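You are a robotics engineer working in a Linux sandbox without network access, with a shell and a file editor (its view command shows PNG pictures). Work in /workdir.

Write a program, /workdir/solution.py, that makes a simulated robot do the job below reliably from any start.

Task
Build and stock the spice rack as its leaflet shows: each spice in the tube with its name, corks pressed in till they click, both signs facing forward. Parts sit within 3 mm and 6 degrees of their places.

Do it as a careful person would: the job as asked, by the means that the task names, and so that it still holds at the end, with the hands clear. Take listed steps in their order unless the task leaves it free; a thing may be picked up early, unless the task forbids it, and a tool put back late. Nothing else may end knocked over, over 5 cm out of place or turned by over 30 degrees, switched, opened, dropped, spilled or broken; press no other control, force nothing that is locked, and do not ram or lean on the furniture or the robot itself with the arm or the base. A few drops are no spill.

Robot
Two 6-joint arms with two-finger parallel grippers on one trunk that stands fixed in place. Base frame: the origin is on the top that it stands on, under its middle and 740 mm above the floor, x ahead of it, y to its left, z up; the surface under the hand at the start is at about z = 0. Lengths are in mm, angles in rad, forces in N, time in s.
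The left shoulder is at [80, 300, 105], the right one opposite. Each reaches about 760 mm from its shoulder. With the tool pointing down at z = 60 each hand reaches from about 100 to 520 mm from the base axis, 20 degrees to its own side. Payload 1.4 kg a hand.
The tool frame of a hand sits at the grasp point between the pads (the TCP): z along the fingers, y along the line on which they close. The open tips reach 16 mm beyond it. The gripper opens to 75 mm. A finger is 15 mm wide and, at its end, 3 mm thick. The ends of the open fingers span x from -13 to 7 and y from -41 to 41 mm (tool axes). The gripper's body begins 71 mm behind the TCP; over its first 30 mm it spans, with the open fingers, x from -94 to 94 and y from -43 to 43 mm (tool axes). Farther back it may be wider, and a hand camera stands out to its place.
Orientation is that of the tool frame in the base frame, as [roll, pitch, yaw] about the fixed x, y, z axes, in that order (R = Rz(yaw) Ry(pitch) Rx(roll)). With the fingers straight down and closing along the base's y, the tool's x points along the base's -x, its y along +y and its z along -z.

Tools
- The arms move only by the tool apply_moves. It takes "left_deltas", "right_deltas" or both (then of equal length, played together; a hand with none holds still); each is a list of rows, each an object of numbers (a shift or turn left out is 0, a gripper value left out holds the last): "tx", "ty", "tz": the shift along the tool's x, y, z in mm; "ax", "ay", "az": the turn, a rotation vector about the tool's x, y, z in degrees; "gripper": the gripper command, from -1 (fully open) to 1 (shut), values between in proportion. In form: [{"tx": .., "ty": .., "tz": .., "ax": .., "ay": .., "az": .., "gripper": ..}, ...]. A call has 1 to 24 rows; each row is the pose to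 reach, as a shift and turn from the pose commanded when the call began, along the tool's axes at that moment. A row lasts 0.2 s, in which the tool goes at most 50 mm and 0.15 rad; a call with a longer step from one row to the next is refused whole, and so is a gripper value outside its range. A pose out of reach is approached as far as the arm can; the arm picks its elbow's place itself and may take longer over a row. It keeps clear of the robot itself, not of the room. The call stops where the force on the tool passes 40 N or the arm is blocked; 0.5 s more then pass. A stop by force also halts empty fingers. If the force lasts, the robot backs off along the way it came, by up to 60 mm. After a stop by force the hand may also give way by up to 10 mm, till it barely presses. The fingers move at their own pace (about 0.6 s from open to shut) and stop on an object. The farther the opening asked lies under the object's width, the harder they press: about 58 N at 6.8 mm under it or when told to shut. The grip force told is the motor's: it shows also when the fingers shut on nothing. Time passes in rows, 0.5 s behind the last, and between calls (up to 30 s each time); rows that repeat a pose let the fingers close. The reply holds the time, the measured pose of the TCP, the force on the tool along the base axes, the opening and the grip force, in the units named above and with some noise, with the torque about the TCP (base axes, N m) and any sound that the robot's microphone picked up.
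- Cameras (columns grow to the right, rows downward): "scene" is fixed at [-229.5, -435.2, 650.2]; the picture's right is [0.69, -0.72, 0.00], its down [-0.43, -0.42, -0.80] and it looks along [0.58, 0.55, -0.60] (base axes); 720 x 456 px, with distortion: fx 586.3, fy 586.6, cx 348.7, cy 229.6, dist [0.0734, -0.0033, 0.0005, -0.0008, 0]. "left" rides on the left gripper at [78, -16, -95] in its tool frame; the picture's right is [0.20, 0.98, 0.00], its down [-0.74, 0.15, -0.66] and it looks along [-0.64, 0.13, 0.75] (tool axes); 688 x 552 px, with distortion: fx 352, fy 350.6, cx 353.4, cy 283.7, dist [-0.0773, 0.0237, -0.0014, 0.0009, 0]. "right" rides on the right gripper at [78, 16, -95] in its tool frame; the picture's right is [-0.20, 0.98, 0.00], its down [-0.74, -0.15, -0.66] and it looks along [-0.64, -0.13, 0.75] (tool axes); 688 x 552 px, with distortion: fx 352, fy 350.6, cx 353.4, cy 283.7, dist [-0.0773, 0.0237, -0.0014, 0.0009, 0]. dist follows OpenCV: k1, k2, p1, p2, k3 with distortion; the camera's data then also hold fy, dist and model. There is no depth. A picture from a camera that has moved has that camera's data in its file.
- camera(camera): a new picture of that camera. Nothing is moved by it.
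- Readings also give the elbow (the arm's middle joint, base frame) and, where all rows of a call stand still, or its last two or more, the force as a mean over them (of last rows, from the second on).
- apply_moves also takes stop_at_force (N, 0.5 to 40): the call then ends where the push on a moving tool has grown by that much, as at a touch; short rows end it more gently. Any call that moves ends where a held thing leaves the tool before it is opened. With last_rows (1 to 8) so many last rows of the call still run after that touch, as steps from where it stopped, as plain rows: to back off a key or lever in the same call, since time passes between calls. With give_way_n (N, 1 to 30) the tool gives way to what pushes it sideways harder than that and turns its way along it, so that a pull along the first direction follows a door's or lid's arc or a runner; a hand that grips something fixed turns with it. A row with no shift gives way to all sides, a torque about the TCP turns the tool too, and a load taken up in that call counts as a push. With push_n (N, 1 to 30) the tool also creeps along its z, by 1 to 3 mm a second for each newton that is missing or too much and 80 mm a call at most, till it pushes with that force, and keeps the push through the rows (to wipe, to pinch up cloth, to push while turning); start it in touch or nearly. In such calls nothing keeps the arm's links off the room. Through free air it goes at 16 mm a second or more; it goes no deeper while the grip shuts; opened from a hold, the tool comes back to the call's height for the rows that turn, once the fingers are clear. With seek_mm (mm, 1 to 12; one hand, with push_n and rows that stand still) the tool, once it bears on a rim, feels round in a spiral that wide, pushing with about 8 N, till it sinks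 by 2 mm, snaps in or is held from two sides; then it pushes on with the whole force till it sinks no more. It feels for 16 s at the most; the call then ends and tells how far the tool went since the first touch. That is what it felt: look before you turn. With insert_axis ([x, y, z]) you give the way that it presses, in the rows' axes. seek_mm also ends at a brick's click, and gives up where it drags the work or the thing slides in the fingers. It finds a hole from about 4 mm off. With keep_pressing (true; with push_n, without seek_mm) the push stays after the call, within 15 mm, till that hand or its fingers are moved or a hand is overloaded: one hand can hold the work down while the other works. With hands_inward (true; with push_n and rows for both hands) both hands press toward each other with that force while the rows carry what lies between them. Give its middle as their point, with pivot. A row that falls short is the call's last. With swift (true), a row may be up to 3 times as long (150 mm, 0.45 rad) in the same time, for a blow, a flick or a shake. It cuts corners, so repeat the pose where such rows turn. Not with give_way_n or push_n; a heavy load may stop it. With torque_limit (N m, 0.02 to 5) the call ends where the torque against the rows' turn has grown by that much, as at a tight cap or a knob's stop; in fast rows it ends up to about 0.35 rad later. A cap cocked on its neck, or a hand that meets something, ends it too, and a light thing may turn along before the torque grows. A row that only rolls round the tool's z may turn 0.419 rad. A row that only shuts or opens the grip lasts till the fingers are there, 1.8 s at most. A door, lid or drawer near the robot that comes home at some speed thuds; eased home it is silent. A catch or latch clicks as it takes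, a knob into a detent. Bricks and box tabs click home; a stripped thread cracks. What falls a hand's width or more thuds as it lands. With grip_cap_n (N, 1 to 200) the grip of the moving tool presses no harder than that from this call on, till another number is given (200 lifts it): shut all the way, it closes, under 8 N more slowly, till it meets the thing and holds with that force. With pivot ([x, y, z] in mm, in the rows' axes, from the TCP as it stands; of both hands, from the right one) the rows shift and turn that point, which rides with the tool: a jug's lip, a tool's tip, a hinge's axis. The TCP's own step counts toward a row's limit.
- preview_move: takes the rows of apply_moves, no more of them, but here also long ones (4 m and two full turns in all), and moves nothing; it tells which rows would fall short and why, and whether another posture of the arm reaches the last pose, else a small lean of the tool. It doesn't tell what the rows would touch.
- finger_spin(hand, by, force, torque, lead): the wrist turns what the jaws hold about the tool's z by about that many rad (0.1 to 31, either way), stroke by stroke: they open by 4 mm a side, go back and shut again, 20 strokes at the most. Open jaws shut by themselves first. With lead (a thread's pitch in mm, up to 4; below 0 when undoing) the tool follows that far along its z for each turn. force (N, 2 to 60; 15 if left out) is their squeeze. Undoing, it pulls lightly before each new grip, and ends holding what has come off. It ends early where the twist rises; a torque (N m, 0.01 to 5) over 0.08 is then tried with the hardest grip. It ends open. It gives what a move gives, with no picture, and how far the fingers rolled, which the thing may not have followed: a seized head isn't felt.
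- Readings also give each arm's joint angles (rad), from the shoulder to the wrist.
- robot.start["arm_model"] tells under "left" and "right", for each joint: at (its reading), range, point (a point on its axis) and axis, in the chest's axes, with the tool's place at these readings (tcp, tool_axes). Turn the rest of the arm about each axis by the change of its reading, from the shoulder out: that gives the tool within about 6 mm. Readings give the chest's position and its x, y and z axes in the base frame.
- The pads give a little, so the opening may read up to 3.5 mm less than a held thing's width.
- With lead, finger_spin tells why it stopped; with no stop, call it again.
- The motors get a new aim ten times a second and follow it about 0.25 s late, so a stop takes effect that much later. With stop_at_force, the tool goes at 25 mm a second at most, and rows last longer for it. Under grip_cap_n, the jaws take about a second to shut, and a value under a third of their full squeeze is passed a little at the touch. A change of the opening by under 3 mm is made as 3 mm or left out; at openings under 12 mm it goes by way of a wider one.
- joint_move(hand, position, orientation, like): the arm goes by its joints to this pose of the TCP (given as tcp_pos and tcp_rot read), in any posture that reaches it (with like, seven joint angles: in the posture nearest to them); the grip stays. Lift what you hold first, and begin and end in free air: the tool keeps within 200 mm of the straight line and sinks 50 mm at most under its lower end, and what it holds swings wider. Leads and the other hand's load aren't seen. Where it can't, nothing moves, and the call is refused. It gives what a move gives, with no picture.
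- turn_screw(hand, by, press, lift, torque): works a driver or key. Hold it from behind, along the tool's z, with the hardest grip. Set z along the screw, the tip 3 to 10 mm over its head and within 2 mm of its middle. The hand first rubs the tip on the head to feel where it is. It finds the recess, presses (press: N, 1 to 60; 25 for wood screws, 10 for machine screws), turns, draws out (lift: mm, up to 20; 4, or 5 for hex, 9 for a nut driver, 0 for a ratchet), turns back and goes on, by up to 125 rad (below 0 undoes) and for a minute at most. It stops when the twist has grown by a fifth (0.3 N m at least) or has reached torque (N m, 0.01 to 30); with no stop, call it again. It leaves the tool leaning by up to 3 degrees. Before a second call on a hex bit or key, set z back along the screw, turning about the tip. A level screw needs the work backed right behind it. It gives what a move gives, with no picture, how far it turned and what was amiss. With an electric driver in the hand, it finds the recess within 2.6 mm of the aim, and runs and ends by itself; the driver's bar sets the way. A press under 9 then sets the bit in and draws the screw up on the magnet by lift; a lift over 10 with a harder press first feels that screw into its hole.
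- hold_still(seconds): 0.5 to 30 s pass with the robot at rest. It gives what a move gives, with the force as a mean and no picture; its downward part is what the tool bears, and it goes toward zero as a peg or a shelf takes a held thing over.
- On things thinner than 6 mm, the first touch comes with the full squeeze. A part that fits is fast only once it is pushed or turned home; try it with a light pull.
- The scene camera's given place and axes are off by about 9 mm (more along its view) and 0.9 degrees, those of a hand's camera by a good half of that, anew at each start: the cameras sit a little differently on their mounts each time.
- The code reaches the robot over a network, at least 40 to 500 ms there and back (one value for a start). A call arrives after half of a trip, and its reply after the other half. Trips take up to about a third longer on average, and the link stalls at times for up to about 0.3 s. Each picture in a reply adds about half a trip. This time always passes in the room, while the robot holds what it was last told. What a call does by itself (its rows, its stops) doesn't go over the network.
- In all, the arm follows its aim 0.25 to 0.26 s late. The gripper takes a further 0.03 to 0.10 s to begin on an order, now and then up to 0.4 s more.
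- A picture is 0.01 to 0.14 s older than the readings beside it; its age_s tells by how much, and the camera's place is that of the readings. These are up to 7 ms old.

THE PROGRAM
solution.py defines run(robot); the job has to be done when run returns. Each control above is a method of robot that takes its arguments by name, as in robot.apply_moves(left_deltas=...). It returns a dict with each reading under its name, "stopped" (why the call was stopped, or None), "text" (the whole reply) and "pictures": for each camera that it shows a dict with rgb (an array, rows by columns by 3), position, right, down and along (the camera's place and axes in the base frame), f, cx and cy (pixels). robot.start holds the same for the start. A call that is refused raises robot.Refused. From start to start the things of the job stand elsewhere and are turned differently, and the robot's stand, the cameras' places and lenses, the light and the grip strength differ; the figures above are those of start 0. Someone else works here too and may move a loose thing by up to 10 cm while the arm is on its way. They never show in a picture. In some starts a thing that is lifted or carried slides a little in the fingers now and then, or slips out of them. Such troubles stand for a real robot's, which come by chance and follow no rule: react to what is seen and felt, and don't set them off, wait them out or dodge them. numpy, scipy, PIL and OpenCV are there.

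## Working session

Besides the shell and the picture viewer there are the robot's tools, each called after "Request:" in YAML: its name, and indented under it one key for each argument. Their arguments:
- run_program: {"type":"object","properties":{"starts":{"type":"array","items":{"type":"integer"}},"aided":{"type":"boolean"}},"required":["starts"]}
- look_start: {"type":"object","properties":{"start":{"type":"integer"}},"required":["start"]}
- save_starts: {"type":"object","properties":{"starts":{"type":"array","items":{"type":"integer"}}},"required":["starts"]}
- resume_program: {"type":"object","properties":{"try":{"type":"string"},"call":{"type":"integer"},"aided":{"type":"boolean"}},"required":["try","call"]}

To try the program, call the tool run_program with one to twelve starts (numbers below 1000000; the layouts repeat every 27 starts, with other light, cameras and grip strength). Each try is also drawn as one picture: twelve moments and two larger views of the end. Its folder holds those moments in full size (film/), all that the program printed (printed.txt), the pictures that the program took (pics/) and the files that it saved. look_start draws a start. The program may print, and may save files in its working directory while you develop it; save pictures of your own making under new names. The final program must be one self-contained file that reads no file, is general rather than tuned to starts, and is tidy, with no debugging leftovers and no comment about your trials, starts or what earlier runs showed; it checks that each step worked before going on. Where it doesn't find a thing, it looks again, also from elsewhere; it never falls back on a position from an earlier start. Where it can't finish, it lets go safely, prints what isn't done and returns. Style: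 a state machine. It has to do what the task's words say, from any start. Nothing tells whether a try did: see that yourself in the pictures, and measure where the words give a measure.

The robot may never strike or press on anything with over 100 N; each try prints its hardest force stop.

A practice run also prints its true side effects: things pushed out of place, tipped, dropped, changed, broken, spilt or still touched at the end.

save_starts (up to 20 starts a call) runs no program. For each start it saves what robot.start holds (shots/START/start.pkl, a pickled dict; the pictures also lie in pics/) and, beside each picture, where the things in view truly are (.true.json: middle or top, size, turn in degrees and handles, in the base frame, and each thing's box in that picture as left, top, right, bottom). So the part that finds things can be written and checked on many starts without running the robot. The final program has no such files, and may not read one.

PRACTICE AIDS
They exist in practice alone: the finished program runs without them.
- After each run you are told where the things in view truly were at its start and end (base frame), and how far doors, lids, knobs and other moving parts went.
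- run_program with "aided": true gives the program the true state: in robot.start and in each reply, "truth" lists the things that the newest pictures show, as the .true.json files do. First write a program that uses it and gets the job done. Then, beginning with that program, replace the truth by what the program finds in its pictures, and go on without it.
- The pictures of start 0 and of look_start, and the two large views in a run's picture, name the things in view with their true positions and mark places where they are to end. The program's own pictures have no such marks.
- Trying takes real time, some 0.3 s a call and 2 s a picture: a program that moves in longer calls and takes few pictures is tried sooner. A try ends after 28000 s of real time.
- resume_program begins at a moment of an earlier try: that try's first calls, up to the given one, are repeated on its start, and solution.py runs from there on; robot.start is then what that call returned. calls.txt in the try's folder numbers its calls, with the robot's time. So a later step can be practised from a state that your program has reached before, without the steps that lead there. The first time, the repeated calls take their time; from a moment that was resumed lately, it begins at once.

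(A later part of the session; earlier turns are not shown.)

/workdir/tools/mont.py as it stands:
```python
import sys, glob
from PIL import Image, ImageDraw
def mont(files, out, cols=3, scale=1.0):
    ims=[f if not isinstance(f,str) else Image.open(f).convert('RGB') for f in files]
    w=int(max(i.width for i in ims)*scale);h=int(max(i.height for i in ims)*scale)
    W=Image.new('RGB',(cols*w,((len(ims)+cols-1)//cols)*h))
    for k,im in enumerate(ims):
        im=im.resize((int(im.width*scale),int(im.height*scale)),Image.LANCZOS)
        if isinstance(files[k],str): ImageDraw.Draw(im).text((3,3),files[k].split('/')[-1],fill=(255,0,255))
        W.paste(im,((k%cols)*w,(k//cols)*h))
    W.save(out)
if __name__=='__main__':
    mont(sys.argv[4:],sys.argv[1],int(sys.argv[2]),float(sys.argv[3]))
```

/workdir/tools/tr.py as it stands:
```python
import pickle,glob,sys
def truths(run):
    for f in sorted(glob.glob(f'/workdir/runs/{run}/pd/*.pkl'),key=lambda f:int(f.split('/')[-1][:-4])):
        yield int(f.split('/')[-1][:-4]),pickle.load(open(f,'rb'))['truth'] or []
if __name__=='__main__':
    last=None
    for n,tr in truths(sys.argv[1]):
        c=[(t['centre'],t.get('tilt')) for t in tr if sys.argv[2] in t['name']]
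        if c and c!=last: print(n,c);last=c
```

View /workdir/runs/024_start63/film.png

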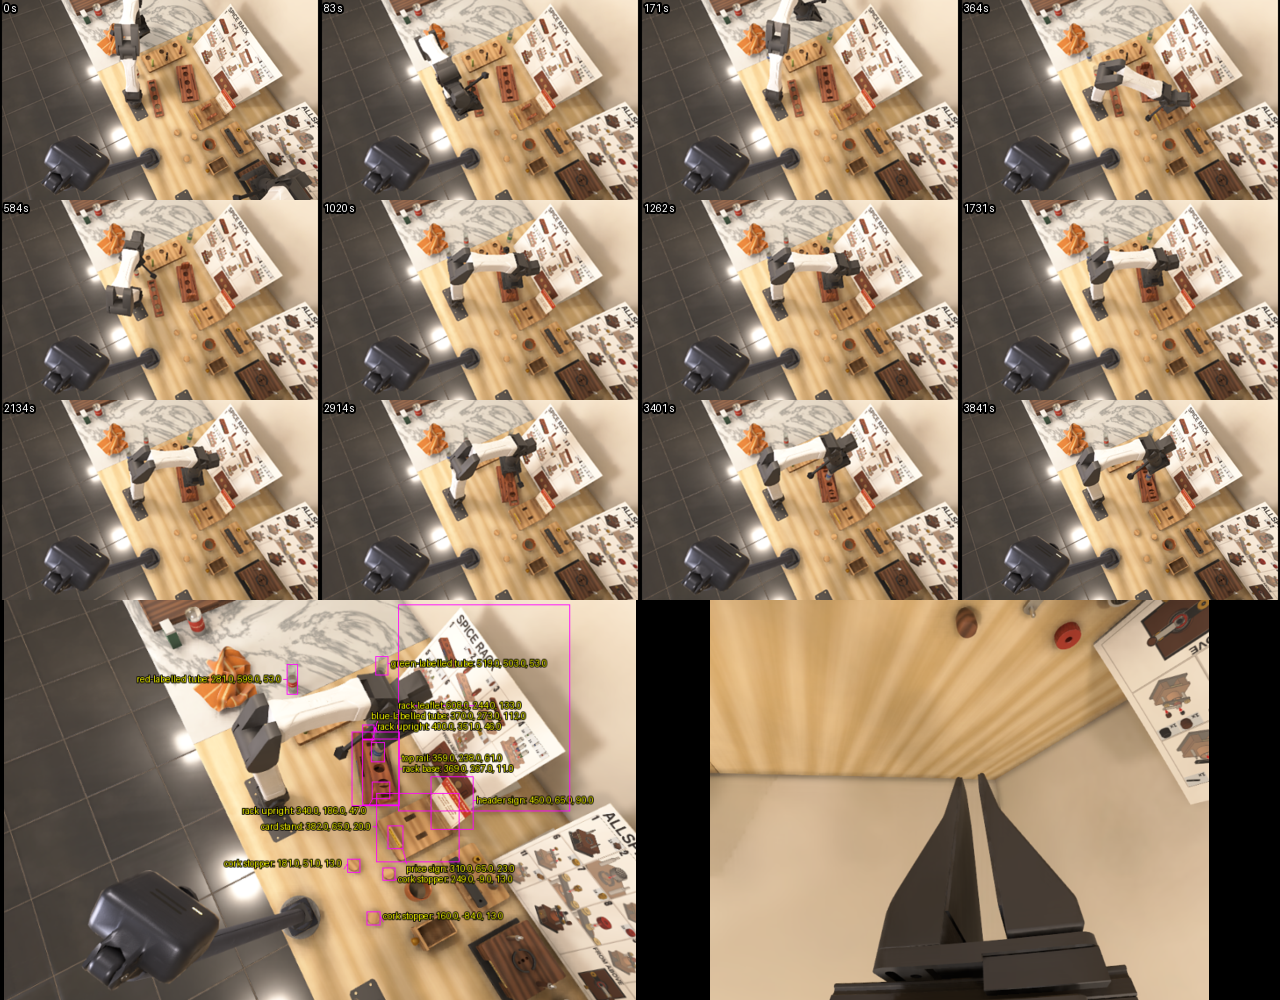

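```bash
cd /workdir; python tools/tr.py 024_start63 "top rail" | head -20; cat tools/dev.py | head -120
```

```text
5 [([172.0, 273.0, 6.0], 0)]
271 [([172.0, 273.0, 30.0], 0)]
274 [([387.0, 325.0, 93.0], 1)]
278 [([390.0, 325.0, 91.0], 1)]
282 [([390.0, 327.0, 95.0], 1)]
285 [([390.0, 326.0, 90.0], 1)]
291 [([391.0, 327.0, 95.0], 1)]
294 [([390.0, 323.0, 90.0], 2)]
300 [([390.0, 325.0, 95.0], 2)]
302 [([391.0, 327.0, 91.0], 2)]
304 [([390.0, 325.0, 93.0], 3)]
307 [([390.0, 325.0, 90.0], 4)]
311 [([391.0, 327.0, 97.0], 4)]
315 [([390.0, 326.0, 90.0], 4)]
321 [([390.0, 327.0, 95.0], 4)]
324 [([389.0, 323.0, 91.0], 4)]
329 [([391.0, 325.0, 94.0], 3)]
333 [([389.0, 326.0, 90.0], 3)]
338 [([390.0, 329.0, 96.0], 4)]
342 [([389.0, 322.0, 91.0], 5)]
import sys,pickle,glob,time,warnings,os
sys.path.insert(0,'/workdir/tools')
from lib_all import *
import lib_all
from PIL import Image
from mont import mont
np.set_printoptions(precision=2,suppress=True,linewidth=170)
def load(run): return pickle.load(open(f'/workdir/runs/{run}/log.pkl','rb'))
def tcp(r,h): return pose(Rotation.from_euler('xyz',r[h+'_tcp_rot']).as_matrix(), r[h+'_tcp_pos'])
def shots(run):
    out=[];last=None
    for tag,r in load(run):
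        if 'left_tcp_pos' in r: last=r
        for c,p in r['pictures'].items(): out.append((c,p,last,r))
    return out
def truth(run):
    d={}
    for tag,r in load(run):
        for t in r.get('truth',[]) or []: d[(t['name'],tuple(t['centre']))]=t
    return list(d.values())
RUNS=sorted((r.split('/')[-1] for r in glob.glob('/workdir/runs/006_*')),key=lambda r:int(r.split('start')[1]))
def calibrated(run,verbose=False):
    S=shots(run);cal={}
    f=f'/workdir/runs/{run}/cal.pkl'
    if os.path.exists(f) and not verbose:
        cal,b,Ts=pickle.load(open(f,'rb'))
        b.pictures=[Picture(s[1],cal[s[0]],s[2][s[0]+'_finger_gap']) for s in S[9:] if s[0]!='scene']
        for p,T in zip(b.pictures,Ts): p.T=T
        return cal,b
    for h in SIDE:
        M=[untwist(inv(tcp(s[2],h))@told_pose(s[1])) for s in S if s[0]==h];cal[h]=Calibration(h,twist(np.mean(M,0)))
        t=time.time();sup=fit_mount(cal[h],[Picture(s[1],cal[h],s[2][h+'_finger_gap']) for s in S[3:9] if s[0]==h])
        if verbose>1: print(run,h,'%.2f %.1fs'%(sup,time.time()-t),untwist(inv(cal[h].told_mount)@cal[h].mount)*[1,1,1,57.3,57.3,57.3])
    P=[Picture(s[1],cal[s[0]],s[2][s[0]+'_finger_gap']) for s in S[9:] if s[0]!='scene']
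    t=time.time();b=Bundle(P);t1=time.time();b.solve((30,20,10,6,3,2,1,.7));b.mark_table();b.solve((3,1.5,.7))
    from types import SimpleNamespace as NS
    flats=[]
    for name,shape in (('rack base',BASE),('top rail',RAIL)):
        T=true_pose([t for t in things(run) if t['name']==name][0]);sp=np.array([5,5,3,.5*DEG,.5*DEG,1*DEG])
        V=[view_of(p,shape,T,sp) for p in P];V=[v for v in V if len(v[1])>100];x=search_edges(V,6,(8,4,4),200)*sp
        flats.append(NS(shape=shape,T=slid(T,x[[0,1,5]])))
    b.solve((3,3,2,2,1.5,1,1,.7,.7,.7),flats)
    if verbose:
        pts=b.points[b.sure()];tb=pts[(abs(pts[:,2])<7)&(pts[:,1]>330)]
        print('  %.1f+%.1fs'%(t1-t,time.time()-t1),len(b.points),len(pts),'inl %.2f'%(b.miss<1).mean(),'min/pic',np.sort(np.bincount(b.seen_in,b.miss<1))[:3],'nudge %.2f'%b.x[30:].std(),'table',len(tb),np.percentile(tb[:,2],[25,50,75]) if len(tb) else 0)
        for k in (0,1): print('    ',(b.x[15*k:15*k+15]*ARM_SPREAD*([57.3]*6+[1]*6+[57.3]*3)).round(1))
    b.pictures=None;pickle.dump((cal,b,[p.T for p in P]),open(f,'wb'));b.pictures=P
    return cal,b
LAY=pickle.load(open('/workdir/view/layouts.pkl','rb'))
def things(run):
    d={}
    for t in LAY[int(run.split('start')[1])%27]+truth(run):
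        if 'size' in t: d[(t['name'],tuple(t['centre']))]=t
    return list(d.values())
def virtual(p,c,size,n=400):
    z=unit(c-p.T[:3,3]);x=unit(np.cross(z,Z));y=np.cross(z,x)
    g=np.linspace(-size,size,n);P=c+g[None,:,None]*x+g[:,None,None]*y
    uv=p.project(P).astype(np.float32);im=cv2.remap(p.rgb,uv[...,0],uv[...,1],cv2.INTER_CUBIC)
    def to(Q):
        d=Q-p.T[:3,3];d=d/(d@z)[...,None]*norm(c-p.T[:3,3]);return np.stack([d@x,d@y],-1)/size*(n-1)/2+(n-1)/2
    return im,to
def true_pose(t):
    return pose(rot_z(t['yaw']*DEG),[t['centre'][0],t['centre'][1],t['foot_top_z'][0]])
def view_of(p,shape,T,spread):
    e=shape.outline(apply(inv(T),p.T[:3,3]));e=e[p.shows(p.project(apply(T,e[:,:3])))]
    C=inv(p.T)@T
    return p,e,lambda x:C@twist(x*spread)
def draw(im,uv,col=(0,255,0),k=1):
    for u,v in uv: cv2.circle(im,(int(round(((u+.5)*k-.5)*16)),int(round(((v+.5)*k-.5)*16))),12,col,-1,cv2.LINE_AA,4)
def ang(r,h='left'):
    q=np.array(r[h+'_joint angles']);sg=-SIDE[h];return np.array([sg*q[0],q[1],q[3],q[4],sg*(q[5]-math.pi/2),sg*q[6]])
def rectify(p,F,ext,res):
    xs=np.arange(ext[0],ext[1],res);ys=np.arange(ext[3],ext[2],-res);P=apply(F,np.stack([*np.meshgrid(xs,ys),np.zeros((len(ys),len(xs)))],-1))
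    uv=p.project(P).astype(np.float32);im=cv2.remap(p.rgb,uv[...,0],uv[...,1],cv2.INTER_CUBIC).astype(np.float32);im[~p.shows(uv)]=np.nan;return im
def ruled(im,ext,res,step=10):
    im=np.nan_to_num(im).astype(np.uint8).copy()
    for x in np.arange(np.ceil(ext[0]/step)*step,ext[1],step):
        u=int(round((x-ext[0])/res));cv2.putText(im,'%d'%x,(u-8,12),0,0.35,(0,0,255))
        for y in np.arange(np.ceil(ext[2]/step)*step,ext[3],step):
            v=int(round((ext[3]-y)/res));cv2.circle(im,(u,v),1,(0,255,255),-1)
            if x<ext[0]+step: cv2.putText(im,'%d'%y,(2,v+3),0,0.35,(0,0,255))
    return Image.fromarray(im)
warnings.simplefilter('ignore')
from types import SimpleNamespace as NS
NAMES={'rack base':'rack base','rack upright':'upright','top rail':'rail','red-labelled tube':'red tube','blue-labelled tube':'blue tube','green-labelled tube':'green tube','long cinnamon bark':'cinnamon','vanilla pod bundle':'vanilla','lemongrass stalk':'lemongrass','cork stopper':'cork','header sign':'header sign','price sign':'price sign'}
def is_named(p,t): return t['name'] in NAMES and (p.name.startswith('cork') if t['name']=='cork stopper' else p.name.endswith(NAMES[t['name']]) and not p.name.startswith('cork'))
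def world_from_truth(th):
    parts=kit()
    for t in th:
        for p in parts:
            if p.T is None and is_named(p,t): p.T=true_pose(t);break
    P={p.name:p for p in parts};st=[]
    st.append(Thing('card stand',CARD_STAND,P['header sign'].T@pose(None,(0,-69,-5))))
    for n,y in (('vanilla',0),('cinnamon',-90)):
        if P[n].T is not None: st.append(Thing('filling stand',FILLING_STAND,P[n].T@pose(None,(-30,y,-5))));break
    return parts[0],parts[1:],st
class FakeRobot:
    def __init__(self,s): self.start=pickle.load(open(f'/workdir/shots/{s}/start.pkl','rb'))
def leaflets_for(s):
    run=f'006_start{s}'
    if run in RUNS:
        cal,b=calibrated(run);base,parts,st=world_from_truth(things(run));return find_leaflets(b.points[b.sure()],[t for t in [base]+parts+st if t.T is not None])
    base=[t for t in LAY[s] if t['name']=='rack base'][0]
    R=np.c_[-Y,[.866,0,-.5],[.5,0,.866]]
    return [Thing('leaflet',Shape([box(1400,12,0,330,0,5)],[]),pose(R,[max(base['centre'][0]+95,480),100,0]))]
def layout(s):
    rb=FakeRobot(s);arms=[Arm(rb,h) for h in SIDE];base,parts,st=world_from_truth(things(f'006_start{s}') if f'006_start{s}' in RUNS else LAY[s])
    if base.T[1,0]>0: base.T=base.T@pose(rot_z(math.pi))
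    return arms,base,parts,list(fixtures())+st+leaflets_for(s)+[base]
def unpack(o):
    return {**o,'pictures':{c:{**p,'rgb':cv2.imdecode(p['rgb'],1)} for c,p in o.get('pictures',{}).items()}}
SURV={int(r.split('start')[1])%27:r.split('/')[-1] for r in glob.glob('/workdir/runs/006_*')+glob.glob('/workdir/runs/011_*')+glob.glob('/workdir/runs/012_*')}
def raw_survey(s):
    """arms with mounts, survey pictures (uncalibrated), truth"""
    run=SURV[s];arms={h:Arm(FakeRobot(s),h) for h in SIDE};tr=list(LAY[s])
    if run[:3]=='006':
        S=[(x[0],x[1],x[2]) for x in shots(run)[3:] if x[0]!='scene'];tr+=truth(run)
    else:
        S=[];last=None
        for n,k,o in load(run)[1]:
```

```bash
cd /workdir; cat lib/40_vision.py lib/65_find.py
```

```text
# ---------------------------------------------------------------------------------------------
# Pictures and edge fitting
# ---------------------------------------------------------------------------------------------

ORIENTATIONS = 8


def told_pose(data):
    u, _, v = np.linalg.svd(np.c_[data["right"], data["down"], data["along"]])
    return pose(u @ v, data["position"])


def sample(image, uv):
    uv = np.asarray(uv, np.float32)
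    flat = uv.reshape(-1, 2)
    padded = np.resize(np.r_[flat, np.zeros((1, 2), np.float32)], (len(flat) // 512 + 1, 512, 2))
    out = cv2.remap(image, padded, None, cv2.INTER_LINEAR, borderMode=cv2.BORDER_REPLICATE)
    return out.reshape((-1,) + image.shape[2:])[:len(flat)].reshape(uv.shape[:-1] + image.shape[2:])


def edge_maps(image, contrast):
    """For each orientation, how clear an edge runs through each pixel, from 0 to 1."""
    gx, gy = (cv2.Sobel(image, -1, *d, scale=1 / 8) for d in ((1, 0), (0, 1)))
    xx, xy, yy = (cv2.transform(a * b, np.ones((1, 3))) for a, b in ((gx, gx), (gx, gy), (gy, gy)))
    level = contrast * (cv2.transform(image, np.full((1, 3), 1 / 3)) + 30)
    angles = np.arange(ORIENTATIONS) * math.pi / ORIENTATIONS
    across = [np.sqrt(np.abs(float(s * s) * xx - float(2 * s * c) * xy + float(c * c) * yy))
              for s, c in zip(np.sin(angles), np.cos(angles))]
    e = np.stack([np.maximum(across[k] - 1.5 * across[k - ORIENTATIONS // 2], 0) / level for k in range(ORIENTATIONS)]) ** 2
    return e / (1 + e)


class Picture:
    """A picture from a hand camera, with the joint angles and the opening that it was taken at."""

    def __init__(self, data, calibration, gap):
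        self.rgb = np.ascontiguousarray(data["rgb"], np.uint8)
        self.focal = np.array([data["f"], data.get("fy", data["f"])], float)
        self.centre = np.array([data["cx"], data["cy"]], float)
        self.dist = np.array(data.get("dist", np.zeros(5)), float)
        self.calibration = calibration
        self.hand = calibration.hand
        self.gap = gap
        self.q = inverse(self.hand, told_pose(data) @ inv(calibration.told_mount))
        self.T = calibration.camera(self.q)
        self.clear = None

    @functools.lru_cache(7)
    def smooth(self):
        return cv2.GaussianBlur(self.rgb.astype(np.float32), (0, 0), 0.8)

    def pixels(self, c):
        """The pixels of points given in the camera's frame."""
        n = np.clip(c[..., :2] / np.maximum(c[..., 2:], 1.0), -3, 3)
        x, y = n[..., 0], n[..., 1]
        k1, k2, p1, p2, k3 = self.dist
        r2 = x * x + y * y
        gain = 1 + r2 * (k1 + r2 * (k2 + r2 * k3))
        bent = np.stack([x * gain + 2 * p1 * x * y + p2 * (r2 + 2 * x * x),
                         y * gain + 2 * p2 * x * y + p1 * (r2 + 2 * y * y)], -1)
        return np.where(c[..., 2:] > 1.0, bent * self.focal + self.centre, -1e3)

    def project(self, points):
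        return self.pixels((points - self.T[:3, 3]) @ self.T[:3, :3])

    def rays(self, uv):
        K = np.array([[self.focal[0], 0, self.centre[0]], [0, self.focal[1], self.centre[1]], [0, 0, 1]])
        return cv2.undistortPoints(np.asarray(uv, float)[:, None], K, self.dist)[:, 0]

    def index(self, uv):
        h, w = self.rgb.shape[:2]
        return np.clip(uv[..., 1] + 0.5, 0, h - 1).astype(int), np.clip(uv[..., 0] + 0.5, 0, w - 1).astype(int)

    def clear_mask(self):
        """Where the picture isn't covered by the hand that took it."""
        if self.clear is None:
            covered = np.zeros(self.rgb.shape[:2], np.uint8)
            for piece in fingers(self.gap) + list(PALM_PIECES):
                uv = self.pixels(apply(inv(self.calibration.mount), piece))
                cv2.fillConvexPoly(covered, cv2.convexHull(np.rint(uv[uv[:, 0] != -1e3]).astype(np.int32)), 1)
            covered[[0, -1]] = covered[:, [0, -1]] = 1
            self.clear = cv2.dilate(covered, np.ones((9, 9), np.uint8)) == 0
        return self.clear

    def shows(self, uv):
        return self.clear_mask()[self.index(uv)]

    @functools.lru_cache(14)
    def edge_strength(self, slack):
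        """For each orientation, how clear an edge runs within so many pixels, from 0 to 255."""
        disc = cv2.getStructuringElement(cv2.MORPH_ELLIPSE, (2 * slack + 1, 2 * slack + 1))
        return np.stack([cv2.GaussianBlur(cv2.dilate((255 * e).astype(np.uint8), disc), (0, 0), 0.3 + slack / 2)
                         for e in edge_maps(self.smooth(), 0.03)])

    def edge_score(self, c, along, slack):
        """How clear the edges are at samples that are given in the camera's frame."""
        uv = self.pixels(c)
        d = along[..., :2] * c[..., 2:] - c[..., :2] * along[..., 2:]
        k = np.rint(np.arctan2(d[..., 1], d[..., 0]) * ORIENTATIONS / math.pi).astype(int) % ORIENTATIONS
        return self.edge_strength(slack)[(k, *self.index(uv))] / 255.0, uv

    def nearest_edges(self, uv, normal, reach):
        """For each pixel: the offset along its normal of the best edge near it, and that edge's weight."""
        d = np.arange(-reach - 1.5, reach + 1.6, 0.5)
        sideways = np.array([-1.5, 0, 1.5])[:, None, None, None] * (normal[:, ::-1] * [1, -1])[:, None]
        profile = sample(self.smooth(), uv[:, None] + d[:, None] * normal[:, None] + sideways).mean(0)
        slope = norm(profile[:, 4:] - profile[:, :-4]) / (0.04 * (profile[:, 2:-2].mean(2) + 30))
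        left, mid, right = slope[:, :-2], slope[:, 1:-1], slope[:, 2:]
        d = d[3:-3]
        merit = np.where((mid >= left) & (mid > right), mid / (mid + 4), 0) * np.exp(-(d / reach) ** 2)
        best = np.arange(len(uv)), merit.argmax(1)
        bend = np.minimum(left[best] - 2 * mid[best] + right[best], -1e-6)
        offset = d[best[1]] + np.clip(0.25 * (left[best] - right[best]) / bend, -0.25, 0.25)
        return offset, np.where(merit[best] > 0, mid[best] ** 2 / (mid[best] ** 2 + 1), 0)


@dataclass
class Fit:
    x: np.ndarray
    support: float
    count: int
    information: np.ndarray


def edge_terms(picture, edges, to_camera, x, reach):
    """The misses of edge samples in pixels, their weights and their slopes with respect to x."""
    T = to_camera(x)
    uv = picture.pixels(apply(T, edges[:, :3]))
    tangent = unit(picture.pixels(apply(T, edges[:, :3] + 0.1 * edges[:, 3:6])) - uv)
    normal = tangent[:, ::-1] * [1, -1]
    slopes = [((picture.pixels(apply(to_camera(x + 1e-4 * e), edges[:, :3])) - uv) * normal).sum(1) / 1e-4
              for e in np.eye(len(x))]
    return *picture.nearest_edges(uv, normal, reach), np.array(slopes).T


def fit_edges(views, x, reaches=(4, 3, 2, 2), mean=0.0):
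    """Fits x, in units of its prior's spread, to views given as (picture, edges, x -> pose in the camera)."""
    views = [view for view in views if len(view[1])]
    if not views:
        return Fit(x, 0.0, 0, np.eye(len(x)))
    for reach in reaches:
        miss, weight, J = map(np.concatenate, zip(*(edge_terms(*view, x, reach) for view in views)))
        step = np.zeros(len(x))
        for _ in range(6):
            w = 0.5 * weight / (1 + ((miss - J @ step) / (0.35 * reach)) ** 2) ** 2
            H = (J.T * w) @ J + np.eye(len(x))
            step = np.linalg.solve(H, J.T @ (w * miss) - (x - mean))
        x = x + step
    return Fit(x, float(np.mean(weight * np.exp(-((miss - J @ step) / 1.2) ** 2))), len(miss), H)


def search_edges(views, size, slacks, tries=600):
    """A random search for the x of fit_edges, which narrows round by round."""
    rng = np.random.default_rng(size)
    views = [view for view in views if len(view[1])]
    mean, cov, best = np.zeros(size), 1.5 * np.eye(size), np.zeros(size)
    for slack in slacks:
        xs = np.vstack([best, rng.multivariate_normal(mean, cov, tries)])
        score = -0.3 * (xs ** 2).sum(1)
        for picture, edges, to_camera in views:
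            few = edges[::len(edges) // 120 + 1]
            Ts = np.array([to_camera(x) for x in xs])
            R = Ts[:, :3, :3].transpose(0, 2, 1)
            score += picture.edge_score(few[:, :3] @ R + Ts[:, None, :3, 3], few[:, 3:6] @ R, slack)[0].sum(1)
        elite = xs[np.argsort(-score)[:tries // 25]]
        best, mean, cov = elite[0], elite.mean(0), 1.5 * np.cov(elite.T) + 0.03 * cov
    return best


def in_sight(picture, points, others):
    """Which points the picture shows, with neither the hand nor one of the other things in the way."""
    eye = picture.T[:3, 3]
    seen = picture.shows(picture.project(points))
    for other in others:
        if seen.any():
            into = inv(other.T)
            seen &= ~other.shape.hides(apply(into, eye), apply(into, points))
    return seen


def visible_edges(picture, shape, T, others):
    edges = shape.outline(apply(inv(T), picture.T[:3, 3]))
    return edges[in_sight(picture, apply(T, edges[:, :3]), others)]


def locate(pictures, shape, T, spread, others, slacks=(), frame=None):
    """Refines a pose, whose six spreads apply in its own frame or in the given one. Returns it with its fit."""
    frame = T if frame is None else frame
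    rest = inv(frame) @ T

    def at(x):
        return frame @ twist(x * spread) @ rest

    def views(x):
        return [(p, visible_edges(p, shape, at(x), others), lambda x, into=inv(p.T): into @ at(x)) for p in pictures]

    x = search_edges(views(np.zeros(6)), 6, slacks, 300) if slacks else np.zeros(6)
    fit = fit_edges(views(fit_edges(views(x), x, (5, 3)).x), x, (4, 3, 2, 2))
    return at(fit.x), fit


def locate_widely(picture, shape, T, spreads, others, frame, slacks=(6, 3)):
    """Like locate, with ever wider spreads (in mm and degrees). A wider one has to fit clearly better to win."""
    best = None
    for spread in spreads:
        found = locate([picture], shape, T, np.multiply(spread, [1, 1, 1, DEG, DEG, DEG]), others, slacks, frame)
        if best is None or found[1].support * min(found[1].count / (best[1].count + 1), 1) > best[1].support + 0.1:
            best = found
        if best[1].support > 0.75:
            break
        slacks = (slacks[0] + 4, *slacks)
    return best


# ---------------------------------------------------------------------------------------------
# Finding things
# ---------------------------------------------------------------------------------------------

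CELL = 2.5


class Overview:
    """What a set of pictures shows of a patch of the table, in level layers."""

    def __init__(self, pictures, low, high):
        self.pictures = pictures
        self.low = np.array(low, float)
        self.xy = np.stack(np.meshgrid(*(np.arange(a, b, CELL) for a, b in zip(low, high))), -1).astype(np.float32)
        self.layers = {}

    def views(self, z):
        """Each picture laid on the level at that height, with a weight for each cell."""
        points = self.points(z)
        for picture in self.pictures:
            uv = picture.project(points).astype(np.float32)
            weight = picture.shows(uv) * np.clip(2.5 - norm(points - picture.T[:3, 3]) / 300, 0, 1)
            if weight.any():
                soft = cv2.GaussianBlur(picture.rgb, (0, 0), 1.1).astype(np.float32)
                yield cv2.remap(soft, uv, None, cv2.INTER_LINEAR), cv2.erode(weight.astype(np.float32), None)

    def edges(self, z):
        """For each orientation, how well the pictures agree on an edge at that height, in hundredths."""
        if z not in self.layers:
            total, count = np.zeros((ORIENTATIONS, *self.xy.shape[:2]), np.float32), 0.5
            for image, weight in self.views(z):
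                total += edge_maps(image, 0.05) * weight
                count = count + weight
            self.layers[z] = np.rint([e - cv2.GaussianBlur(e, (0, 0), 3) for e in 100 * total / count]).astype(np.int8)
        return self.layers[z]

    def points(self, z):
        return np.dstack([self.xy, np.full(self.xy.shape[:2], z, np.float32)])

    def likeness(self, z):
        """How alike the pictures' patterns are at that height."""
        total = squares = weights = pairs = 0
        for image, weight in self.views(z):
            pattern = cv2.log(image + 20)
            pattern -= cv2.GaussianBlur(pattern, (0, 0), 2)
            power = cv2.transform(pattern * pattern, np.ones((1, 3)))
            gain = weight / np.sqrt(cv2.GaussianBlur(power, (0, 0), 2) + 0.04 ** 2)
            total, squares = total + pattern * gain[..., None], squares + power * gain ** 2
            weights, pairs = weights + weight, pairs + 2 * weights * weight
        return cv2.GaussianBlur(((total ** 2).sum(2) - squares) / (pairs + 6), (0, 0), 1.5)

    def heights(self):
        """The height of whatever stands on the table, where it is clear; elsewhere zero."""
        levels = np.arange(0, 151, 6, dtype=np.uint8)
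        likeness = np.array([self.likeness(z) for z in levels])
        height = levels[likeness.argmax(0)]
        even = cv2.absdiff(height, cv2.medianBlur(height, 5)) <= 6
        patches, _ = ndimage.label(even & (height > 6) & (likeness.max(0) > np.maximum(0.27, likeness[0] + 0.1)))
        return height * ((patches > 0) & (np.bincount(patches.ravel())[patches] >= 30))

    def coloured(self):
        """Where most pictures show something that is more strongly coloured than the table."""
        views = [(np.ptp(np.log(image + 20), axis=2), weight > 0) for image, weight in self.views(0)]
        usual = np.median(np.concatenate([depth[seen] for depth, seen in views]))
        return sum(((depth > usual + 0.25) - 0.6) * seen for depth, seen in views) > 0

    def matches(self, edges, turns, count, known):
        """The best places for level edge samples that known things leave free, as scores and poses on the table."""
        edges = edges[np.abs(edges[:, 5]) < 0.4]
        edges = edges[::len(edges) // 150 + 1]
        reach = norm(edges[:, :2]).max()
        pad = int(reach / CELL) + 2
        heights = 3 * np.rint(edges[:, 2] / 3)
        layers = {z: np.pad(self.edges(z), ((0, 0), (pad, pad), (pad, pad))) for z in set(heights)}
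        h, w = self.xy.shape[:2]
        best, best_angle = np.zeros((h, w), np.int16), np.zeros((h, w))
        for angle in np.arange(0, 2 * math.pi / turns, 1.4 * CELL / reach):
            cells = np.rint(edges[:, :3] @ rot_z(angle).T / CELL).astype(int) + pad
            ks = np.rint((np.arctan2(edges[:, 4], edges[:, 3]) + angle) * ORIENTATIONS / math.pi).astype(int) % ORIENTATIONS
            score = np.zeros_like(best)
            for (i, j, _), k, z in zip(cells, ks, heights):
                score += layers[z][k, j:j + h, i:i + w]
            best_angle[score > best] = angle
            best = np.maximum(best, score)
        peaks = np.argwhere((best == ndimage.maximum_filter(best, 9)) & (best > 0))
        for thing in known:
            peaks = peaks[thing.shape.distance(apply(inv(thing.T), self.points(5)[tuple(peaks.T)])) > 7]
        peaks = peaks[np.argsort(-best[tuple(peaks.T)])[:count]]
        return [(int(best[j, i]), pose(rot_z(best_angle[j, i]), (*self.xy[j, i], 0))) for j, i in peaks]


def best_views(pictures, shape, T, others, count=6):
    """The pictures of one hand that show most of a thing, and from nearest."""
    points = apply(T, shape.cloud[::len(shape.cloud) // 30 + 1])
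    near = [p for p in pictures if p.shows(p.project(points)).any()]
    worth = {p: in_sight(p, points, others).mean() ** 2 / norm(p.T[:3, 3] - points.mean(0)) for p in near}
    good = sorted((p for p in near if worth[p] > 0.2 * max(worth.values())), key=worth.get, reverse=True)
    return max(([p for p in good if p.hand == hand][:count] for hand in SIDE), key=lambda ps: sum(map(worth.get, ps[:3])))


def tint_at(pictures, shape, T, others, points=None):
    """The median colour of a thing's skin, as the logarithms of green and of blue over red."""
    points = shape.skin if points is None else points
    colours = [np.ones((1, 3))]
    for p in pictures:
        near_side = apply(T, points[~shape.blocks(apply(inv(T), p.T[:3, 3]), points, -0.05)])
        colours.append(sample(p.smooth(), p.project(near_side[in_sight(p, near_side, others)])))
    colour = np.log(np.vstack(colours) + 8)
    return np.median(colour[:, 1:] - colour[:, :1], 0)


@dataclass
class Sighting:
    T: np.ndarray
    middle: np.ndarray
    support: float
    in_view: bool
    tint: np.ndarray


def distinct(sightings):
    """The best sighting of each thing, the clearest first."""
    best = sorted(sightings, key=lambda seen: -seen.support)
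    return [seen for n, seen in enumerate(best) if all(norm(seen.middle - other.middle) > 25 for other in best[:n])]


def stands_upright(T):
    return abs(T[2, 2]) > 0.99


def examine(pictures, shape, T, others, reach=3.0, rise=0.7):
    """Fits a thing that rests within about reach of a pose, and about rise of its height."""
    views = best_views(pictures, shape, T, others)
    level = pose(None, apply(T, shape.middle))
    turning = 0 if shape.round and stands_upright(T) else reach / shape.radius
    T, fit = locate(views, shape, T, np.array([reach, reach, rise, 0, 0, turning]), others, (6, 3), level)
    support = fit.support * min(1.0, fit.count / 60)
    return Sighting(T, apply(T, shape.middle), support, fit.count >= 60, tint_at(views, shape, T, others))


def from_above(shape, rest):
    """The edge samples of a thing at rest, as seen from high over it."""
    edges = shape.outline(apply(inv(rest), 1e4 * Z + X))
    return np.c_[apply(rest, edges[:, :3]), edges[:, 3:] @ rest[:3, :3].T]


def find_leaflets(points, known):
    """The leaflets that lean back behind the work, as slabs through the features of their print."""
    points = points[(points[:, 2] > 25) & (norm(points[:, :2]) < 1100)]
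    for thing in known:
        points = points[thing.shape.distance(apply(inv(thing.T), points)) > 15]
    slabs = []
    while (plane := best_plane(points, unit([-1, 0, 0.6]), 17 * DEG, 1.5)) is not None:
        off = np.abs(points @ plane[:3] - plane[3])
        on, points = points[off < 2.5], points[off > 4]
        side = unit(np.cross(Z, plane[:3]))
        frame = pose(np.c_[side, -plane[:3], np.cross(plane[:3], side)], X * plane[3] / plane[0])
        on = apply(inv(frame), on)
        on = on[np.argsort(on[:, 0])]
        for run in np.split(on, np.flatnonzero(np.diff(on[:, 0]) > 90) + 1):
            if len(run) >= 15 and np.ptp(run[:, 2]) > 60:
                slab = box(np.ptp(run[:, 0]) + 90, 12, 0, max(run[:, 2].max() + 50, 330), run[[0, -1], 0].mean(), 5)
                slabs.append(Thing("leaflet", Shape([slab]), frame))
    return slabs


class Clutter:
    """Whatever else stands on the table, as a field of distances. It serves in place of a shape.

    Thin tops don't show in the heights, so the room over anything counts as tight.
    """
    STEP = 2 * CELL

    def __init__(self, low, heights):
        heights = ndimage.maximum_filter(heights, 3)[::2, ::2].T
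        self.low = np.r_[low, 0]
        levels = np.arange(0, 221, self.STEP)
        free = (heights[:, :, None] == 0) | (heights[:, :, None] + 3 < levels)
        free[0, 0, 0] = False
        beside = ndimage.distance_transform_edt(free[:, :, 0])[:, :, None] * self.STEP
        over = np.hypot(np.maximum(beside - 15, 0), np.maximum(levels - 140, 0))
        self.field = np.minimum(ndimage.distance_transform_edt(free) * self.STEP, 10 + over).astype(np.float32)
        self.middle = self.low + self.STEP * np.array(free.shape) / 2
        self.radius = norm(self.middle - self.low)

    def distance(self, points):
        cells = np.clip((points - self.low) / self.STEP + 0.5, 0, np.array(self.field.shape) - 1).astype(int)
        return self.field[tuple(np.moveaxis(cells, -1, 0))]

    def hides(self, eye, points):
        return np.any([self.distance(points + share * (eye - points)) == 0 for share in np.linspace(0.08, 0.7, 12)], 0)
```

```bash
cd /workdir; grep -n -E "TROUBLE|RELEASE|CHECK|judge|pressed|SEARCH|REACH" runs/024_start63/trace.txt | sed -n 22,50p | cut -c1-150; echo; grep -v -E "^    [a-z_]+ +sup|   pic" runs/024_start70/trace.txt | grep -n "" | sed -n '/cork/,$p' | awk '/REACH.*cork/{f=1} f' | cut -c1-190 | head -90
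```

```text
651:  TROUBLE the top rail doesn't go in
661:RELEASE #808 t2750 r1638 top rail
662:REACH #810 t2754 r1639 top rail [140.  124.    3.7]
780:   pressed [ 0.8 10.2 -7.9 -6.2  3.3  1.1]
781:RELEASE #930 t3193 r1855 top rail
782:CHECK #932 t3197 r1857 top rail
785:    judge:top rail sup 0.33 n 173 [ 0.5 -1.7  1.3 -0.6 -2.7  0. ] w1
787:    judge:top rail sup 0.33 n 173 [ 0.5 -1.7  1.3 -0.6 -2.7  0. ] w1
789:REACH #933 t3197 r1861 blue tube [151.7 556.8   1.2]
803:  TROUBLE the rack isn't where it was
806:SEARCH #950 t3231 r1876 rack base

134:REACH #365 t1037 r754 cork of the red tube [129.3 351.6   1.5]
135:GRASP #368 t1092 r758 cork of the red tube
136:   short apply_moves 370 arm can: row 3 (row 3: the arm would meet the robot's body; short by 9.0 mm and 0.0 rad)
137:  TROUBLE the left arm didn't get through: it fell short
138:RECOVER #370 t1094 r759 cork of the red tube
139:   REFUSED joint_move it found no way there; nothing moved
140:   plan cork of the blue tube l13(0.4,0.4) cpu117
141:REACH #376 t1096 r761 cork of the blue tube [111.5 100.1   0.8]
142:GRASP #381 t1108 r765 cork of the blue tube
143:   gap 28.1
144:CARRY #389 t1121 r770 cork of the blue tube
145:AIM #391 t1129 r774 cork of the blue tube 0
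146:   sway [1.2 0.2 0. ]
147:   sway [1.  0.1 0. ]
148:   sink 4.5 True [-0.1  0.8  4.6 -0.  -0.  -0.1] [0. 0.]
149:   sink -2 True [ 0.5  1.3 -0.2  0.2 -0.5  0.2] [0. 0.]
150:   heard 401 snap 20
151:   pressed [-1.1  1.  -1.4 -0.7 -0.6  0.5]
152:RELEASE #402 t1178 r801 cork of the blue tube
153:CHECK #404 t1182 r802 cork of the blue tube
154:    judge:cork of the blue tube sup 0.83 n 154 [ 0.   1.4 -0.9 -1.4 -0.1  0. ] w1
155:   plan cork of the green tube l13(2.2,0.6) cpu120
156:REACH #408 t1182 r805 cork of the green tube [171.5 214.8   1. ]
157:GRASP #412 t1192 r808 cork of the green tube
158:   gap 28.1
159:CARRY #421 t1210 r815 cork of the green tube
160:AIM #423 t1220 r819 cork of the green tube 0
161:   sway [ 1.4 -0.6 -0. ]
162:   sway [ 1.3 -0.6 -0. ]
163:   sink 4.5 True [-0.1  0.8  4.5  0.1 -0.1  0.2] [0. 0.]
164:   sink -2 True [ 1.2  0.8  0.3  0.1 -0.3  0. ] [0. 0.]
165:   heard 433 snap 20
166:   pressed [-1.3  0.3 -1.3 -0.3 -0.   0.2]
167:RELEASE #434 t1269 r852 cork of the green tube
168:CHECK #436 t1272 r854 cork of the green tube
169:    judge:cork of the green tube sup 0.78 n 153 [ 0.2  0.8 -0.1 -1.4  0.   0. ] w1
170:   short preview_move 439 l short: row 6 (row 6: the arm would meet the robot's body; short by 9.0 mm and 0.052 rad; no clear posture reaches the last pos
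171:   plan cork of the red tube l47(8.0,1.6) cpu157
172:REACH #442 t1272 r907 cork of the red tube [128.4 350.4   4.5]
173:   follow lag [-0.2 -5.3 -2.1  0.7 -0.2 -0.1]
174:GRASP #446 t1319 r916 cork of the red tube
175:   follow lag [-0.4 -5.4 -2.3  0.9 -0.  -0.1]
176:   follow lag [ 0.  -7.6 -5.1  0.7  0.1 -0.1]
177:   STOPPED 450 stopped in row 9 (left hand): the arm was blocked (forearm on something outside); the commanded pose is now the measured one
178:   short apply_moves 450 arm can: row 8 (row 8: the arm would meet the robot's body; short by 4.0 mm and 0.0 rad)
179:  TROUBLE the left arm didn't get through: stopped in row 9 (left hand): the arm was blocked (forearm on something outside); the commanded pose is now the measured one
180:RECOVER #450 t1330 r925 cork of the red tube
181:   follow lag [ 0.2 -6.4 -2.7  1.4 -0.1 -0.1]
182:   short preview_move 454 t: row 4, 5, 6 (row 4: the arm would meet the robot's body; short by 2.0 mm and 0.105 rad; no clear posture reaches the last pos
183:   plan cork of the red tube NONE cpu188
184:SEARCH #454 t1336 r983 cork of the red tube
185:   sightings cork of the red tube 62@129,352,2(-28,-71)
186:   short preview_move 470 hort: row 5, 6 (row 5: the arm would meet the robot's body; short by 16.0 mm and 4.695 rad; no clear posture reaches the last po
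187:   short preview_move 471 t: row 4, 5, 6 (row 4: the arm would meet the robot's body; short by 8.0 mm and 0.192 rad; no clear posture reaches the last pos
188:   plan cork of the red tube NONE cpu243
189:SEARCH #471 t1396 r1083 cork of the red tube
190:   sightings cork of the red tube 
191:SEARCH #487 t1488 r1106 cork of the red tube
192:   sightings cork of the red tube 
193:SEARCH #502 t1526 r1133 cork of the red tube
194:   sightings cork of the red tube 
195:SEARCH #517 t1567 r1158 cork of the red tube
196:   sightings cork of the red tube 
197:SEARCH #532 t1603 r1175 cork of the red tube
198:   sightings cork of the red tube 
199:SEARCH #548 t1644 r1194 cork of the red tube
200:   sightings cork of the red tube 37@169,-26,0(-32,-84)
201:   plan cork of the red tube l14(0.2,0.3) cpu279
202:REACH #563 t1681 r1215 cork of the red tube [169.6 -26.9   0. ]
203:  TROUBLE the cork of the red tube isn't where it was
204:RECOVER #567 t1701 r1228 cork of the red tube
205:SEARCH #567 t1701 r1228 cork of the red tube
206:   sightings cork of the red tube 42@245,-409,0(-31,-69)
207:   short preview_move 589 l short: row 5, 6 (row 5: the arm would meet the other arm; short by 111.0 mm and 0.244 rad; no clear posture reaches the last p
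208:   short preview_move 596 l short: row 5, 6 (row 5: the arm would meet the other arm; short by 111.0 mm and 0.262 rad; no clear posture reaches the last p
209:   short preview_move 603 l short: row 5, 6 (row 5: the arm would meet the other arm; short by 85.0 mm and 0.122 rad; no clear posture reaches the last po
210:   short preview_move 610 l short: row 5, 6 (row 5: the arm would meet the other arm; short by 109.0 mm and 0.192 rad; no clear posture reaches the last p
211:   short preview_move 617 l short: row 5, 6 (row 5: the arm would meet the other arm; short by 101.0 mm and 0.227 rad; no clear posture reaches the last p
212:   short preview_move 624 l short: row 5, 6 (row 5: the arm would meet the other arm; short by 117.0 mm and 0.279 rad; no clear posture reaches the last p
213:   short preview_move 631 l short: row 5, 6 (row 5: the arm would meet the other arm; short by 107.0 mm and 0.14 rad; no clear posture reaches the last po
214:   short preview_move 638 l short: row 5, 6 (row 5: the arm would meet the other arm; short by 97.0 mm and 0.192 rad; no clear posture reaches the last po
215:   short preview_move 645 l short: row 5, 6 (row 5: the arm would meet the other arm; short by 124.0 mm and 0.262 rad; no clear posture reaches the last p
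216:   short preview_move 652 l short: row 5, 6 (row 5: the arm would meet the other arm; short by 94.0 mm and 0.157 rad; no clear posture reaches the last po
217:   plan cork of the red tube r14(0.4,0.2)|l14(0.2,0.3) cpu374
218:REACH #655 t1737 r1380 cork of the red tube [ 245.5 -409.9    0. ]
219:  TROUBLE the cork of the red tube isn't where it was
220:RECOVER #659 t1837 r1386 cork of the red tube
221:GIVE_UP #659 t1837 r1386 cork of the red tube
222:END t1840 r1387 cpu377 mem376 calls660
```

```bash
cd /workdir; grep -n -E "sightings cork|TROUBLE|SEARCH" runs/024_start70/trace.txt | head -12 | cut -c1-170; python tools/tr.py 024_start70 "cork stopper" | head; cat tools/tr.py; sed -n 120,200p tools/dev.py | cut -c1-260
```

```text
9:   sightings cork of the red tube 57@129,351,1(-27,-67) 54@111,100,0(-29,-71) 54@171,214,0(-28,-69)
304:  TROUBLE the left arm didn't get through: it fell short
380:  TROUBLE the left arm didn't get through: stopped in row 9 (left hand): the arm was blocked (forearm on something outside); the commanded pose is now the measured on
385:SEARCH #454 t1336 r983 cork of the red tube
386:   sightings cork of the red tube 62@129,352,2(-28,-71)
390:SEARCH #471 t1396 r1083 cork of the red tube
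391:   sightings cork of the red tube 
392:SEARCH #487 t1488 r1106 cork of the red tube
393:   sightings cork of the red tube 
394:SEARCH #502 t1526 r1133 cork of the red tube
395:   sightings cork of the red tube 
396:SEARCH #517 t1567 r1158 cork of the red tube
5 [([116.0, 100.0, 13.0], 0), ([132.0, 349.0, 13.0], 0)]
32 [([174.0, 213.0, 13.0], 0), ([116.0, 100.0, 13.0], 0), ([132.0, 349.0, 13.0], 0)]
34 [([116.0, 100.0, 13.0], 0), ([132.0, 349.0, 13.0], 0)]
40 [([174.0, 213.0, 13.0], 0), ([116.0, 100.0, 13.0], 0), ([132.0, 349.0, 13.0], 0)]
44 [([116.0, 100.0, 13.0], 0), ([132.0, 349.0, 13.0], 0)]
48 [([174.0, 213.0, 13.0], 0), ([116.0, 100.0, 13.0], 0), ([132.0, 349.0, 13.0], 0)]
389 [([174.0, 213.0, 13.0], 0), ([116.0, 100.0, 31.0], 1), ([132.0, 349.0, 13.0], 0)]
392 [([174.0, 213.0, 13.0], 0), ([356.0, 414.0, 138.0], 1), ([132.0, 349.0, 13.0], 0)]
396 [([174.0, 213.0, 13.0], 0), ([356.0, 415.0, 130.0], 1), ([132.0, 349.0, 13.0], 0)]
405 [([174.0, 213.0, 13.0], 0), ([358.0, 415.0, 117.0], 0), ([132.0, 349.0, 13.0], 0)]
import pickle,glob,sys
def truths(run):
    for f in sorted(glob.glob(f'/workdir/runs/{run}/pd/*.pkl'),key=lambda f:int(f.split('/')[-1][:-4])):
        yield int(f.split('/')[-1][:-4]),pickle.load(open(f,'rb'))['truth'] or []
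if __name__=='__main__':
    last=None
    for n,tr in truths(sys.argv[1]):
        c=[(t['centre'],t.get('tilt')) for t in tr if sys.argv[2] in t['name']]
        if c and c!=last: print(n,c);last=c
        for n,k,o in load(run)[1]:
            if 'left_tcp_pos' in o: last=o
            if n=='camera': S.append((k['camera'],unpack(o)['pictures'][k['camera']],last));tr+=o.get('truth',[])
    for h,a in arms.items():
        F=[x for x in S if x[0]==h][:3]
        a.calibration=Calibration(h,twist(np.mean([untwist(inv(tcp(x[2],h))@told_pose(x[1])) for x in F],0)))
        a.sup=fit_mount(a.calibration,[Picture(x[1],a.calibration,x[2][h+'_finger_gap']) for x in F])
    P=[Picture(x[1],arms[x[0]].calibration,x[2][x[0]+'_finger_gap']) for x in S[6:]]
    return list(arms.values()),P,list({(t['name'],tuple(t['centre'])):t for t in tr if 'size' in t}.values())
def slim(P):
    for p in P: p.clear=None
def fat(P):
    for p in P: p.__dict__.pop('smooth',None)
def surveyed(s):
    arms,P,B,tr,pts=pickle.load(open(f'/workdir/view/sv{s}.pkl','rb'));fat(P)
    N=Bench()
    for a,b in zip(N.parts+N.stands,B): a.T=b
    N.scenery+=find_leaflets(pts,N.things())
    return arms,P,N,tr
def off(p,tr,T=None):
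    T=p.T if T is None else T
    c=[true_pose(t) for t in tr if is_named(p,t)]
    if T is None or not c: return np.full(3,np.nan)
    return min((T[:3,3]-x[:3,3] for x in c),key=norm)
def layout2(s):
    arms,P,B,tr=surveyed(s);f=f'/workdir/view/cl{s}.pkl'
    for a in arms: a.barred=[];a.shunned=[];a.calibration=Calibration(a.hand,np.eye(4))
    base,parts,st=world_from_truth(tr)
    for p,q in zip(B.parts,[base]+parts):
        if p.step in (4,6): p.T=q.T
    if not os.path.exists(f):
        B.map_clutter(Overview(P,TABLE_LOW,TABLE_HIGH));pickle.dump(B.clutter,open(f,'wb'))
    B.clutter=pickle.load(open(f,'rb'))
    return arms,P,B,tr
def why(arm,T,way,gap,things):
    qs=[arm.calibration.angles(P) for P in (T,shifted(T,way))]
    if any(q is None for q in qs): return 'reach'
    r=np.min([np.minimum(q-JOINT_LOW,JOINT_HIGH-q) for q in qs],0)/DEG
    if r.min()<1.5: return 'j%d:%d'%(r.argmin()+1,r.min())
    if min(q[2] for q in qs)<.48: return 'stretch'
    Ps=[Posture(arm,q,gap) for q in np.linspace(*qs,4)]
    if min(p.berth() for p in Ps)<40: return 'berth'
    c=min((min(p.clearance([t]) for p in Ps),t.name[:6]) for t in things);return '%s:%.0f'%c[::-1]
def diag(arm,part,site):
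    for g in part.kind.grips:
        for T in site.poses:
            G=T@g.tool;w=why(arm,G,site.rise*Z,g.width,site.things)
            if w[0]!='j' and w!='reach': print(' ',g.tool[:3,3].round(),g.tool[:3,2].round(1),g.tool[:3,1].round(),'%.1f'%g.cost,w,[(e.round()[[0,2]].tolist(),why(arm,G,G[:3,:3]@e,g.width+12,site.things)) for e in g.exits])
def run_state(run,n=None):
    fs=sorted(glob.glob(f'/workdir/runs/{run}/pd/*.state'),key=lambda f:int(f.split('/')[-1][:-6]))
    f=fs[0] if n is None else [f for f in fs if int(f.split('/')[-1][:-6])<=n][-1]
    A,T,S=pickle.load(open(f,'rb'));arms=[Arm(FakeRobot(0),h) for h in SIDE];B=Bench()
    for a,(c,q,aim,bias) in zip(arms,A): a.calibration.__dict__.update(c);a.q,a.aim,a.bias=q,aim,bias
    for t,(x,f,l) in zip(B.parts+B.stands,T): t.T,t.fitted,t.last_place=x,f,l
    B.scenery+=[Thing('leaflet',Shape([Solid(c,h,False)]),x) for c,h,x in S]
    return arms,B
def run_pic(run,n,arms):
    d=pickle.load(open(f'/workdir/runs/{run}/pd/%03d.pkl'%n,'rb'));h,gap=pickle.load(open(f'/workdir/runs/{run}/pd/%03d.gap'%n,'rb'))
    ns=sorted(int(f.split('/')[-1][:-4]) for f in glob.glob(f'/workdir/runs/{run}/pd/*.pkl'))
    fs=sorted((f for f in glob.glob(f'/workdir/runs/{run}/pics/*.png') if '/000_' not in f),key=lambda f:int(f.split('/')[-1].split('_')[0]))
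    d['rgb']=np.array(Image.open(fs[ns.index(n)]).convert('RGB'));assert h in fs[ns.index(n)].split('/')[-1]
    p=Picture(d,[a for a in arms if a.hand==h][0].calibration,gap);p.truth=d['truth'] or [];return p
def trace(run):
    """[(state, part name, call of picture)]"""
    out=[];st=None
    for l in open(f'/workdir/runs/{run}/trace.txt'):
        w=l.split()
        if l[0].isupper() and len(w)>3 and w[1][0]=='#': st=(w[0],' '.join(itertools.takewhile(lambda x:x.isalpha(),w[4:])))
        elif w[:1]==['pic']: out.append((*st,int(w[1])))
    return out
def run_survey(run):
    """arms with mounts and the uncalibrated survey pictures of a dev run"""
    D=f'/workdir/runs/{run}';ns=sorted(int(f.split('/')[-1][:-4]) for f in glob.glob(D+'/pd/*.pkl'))
    fs=sorted((f for f in glob.glob(D+'/pics/*.png') if '/000_' not in f),key=lambda f:int(f.split('/')[-1].split('_')[0]))
    arms={h:Arm(FakeRobot(0),h) for h in SIDE};S=[];tr=[]
    for n,f in list(zip(ns,fs)):
        d=pickle.load(open(D+'/pd/%03d.pkl'%n,'rb'));d['rgb']=np.array(Image.open(f).convert('RGB'));h='left' if 'left' in f.split('/')[-1] else 'right'
        g=pickle.load(open(D+'/pd/%03d.gap'%n,'rb'))[1] if os.path.exists(D+'/pd/%03d.gap'%n) else None
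        S.append((h,d,g));tr+=d['truth'] or []
        if sum(s[2] is not None for s in S)==24: break
    for h,a in arms.items():
```

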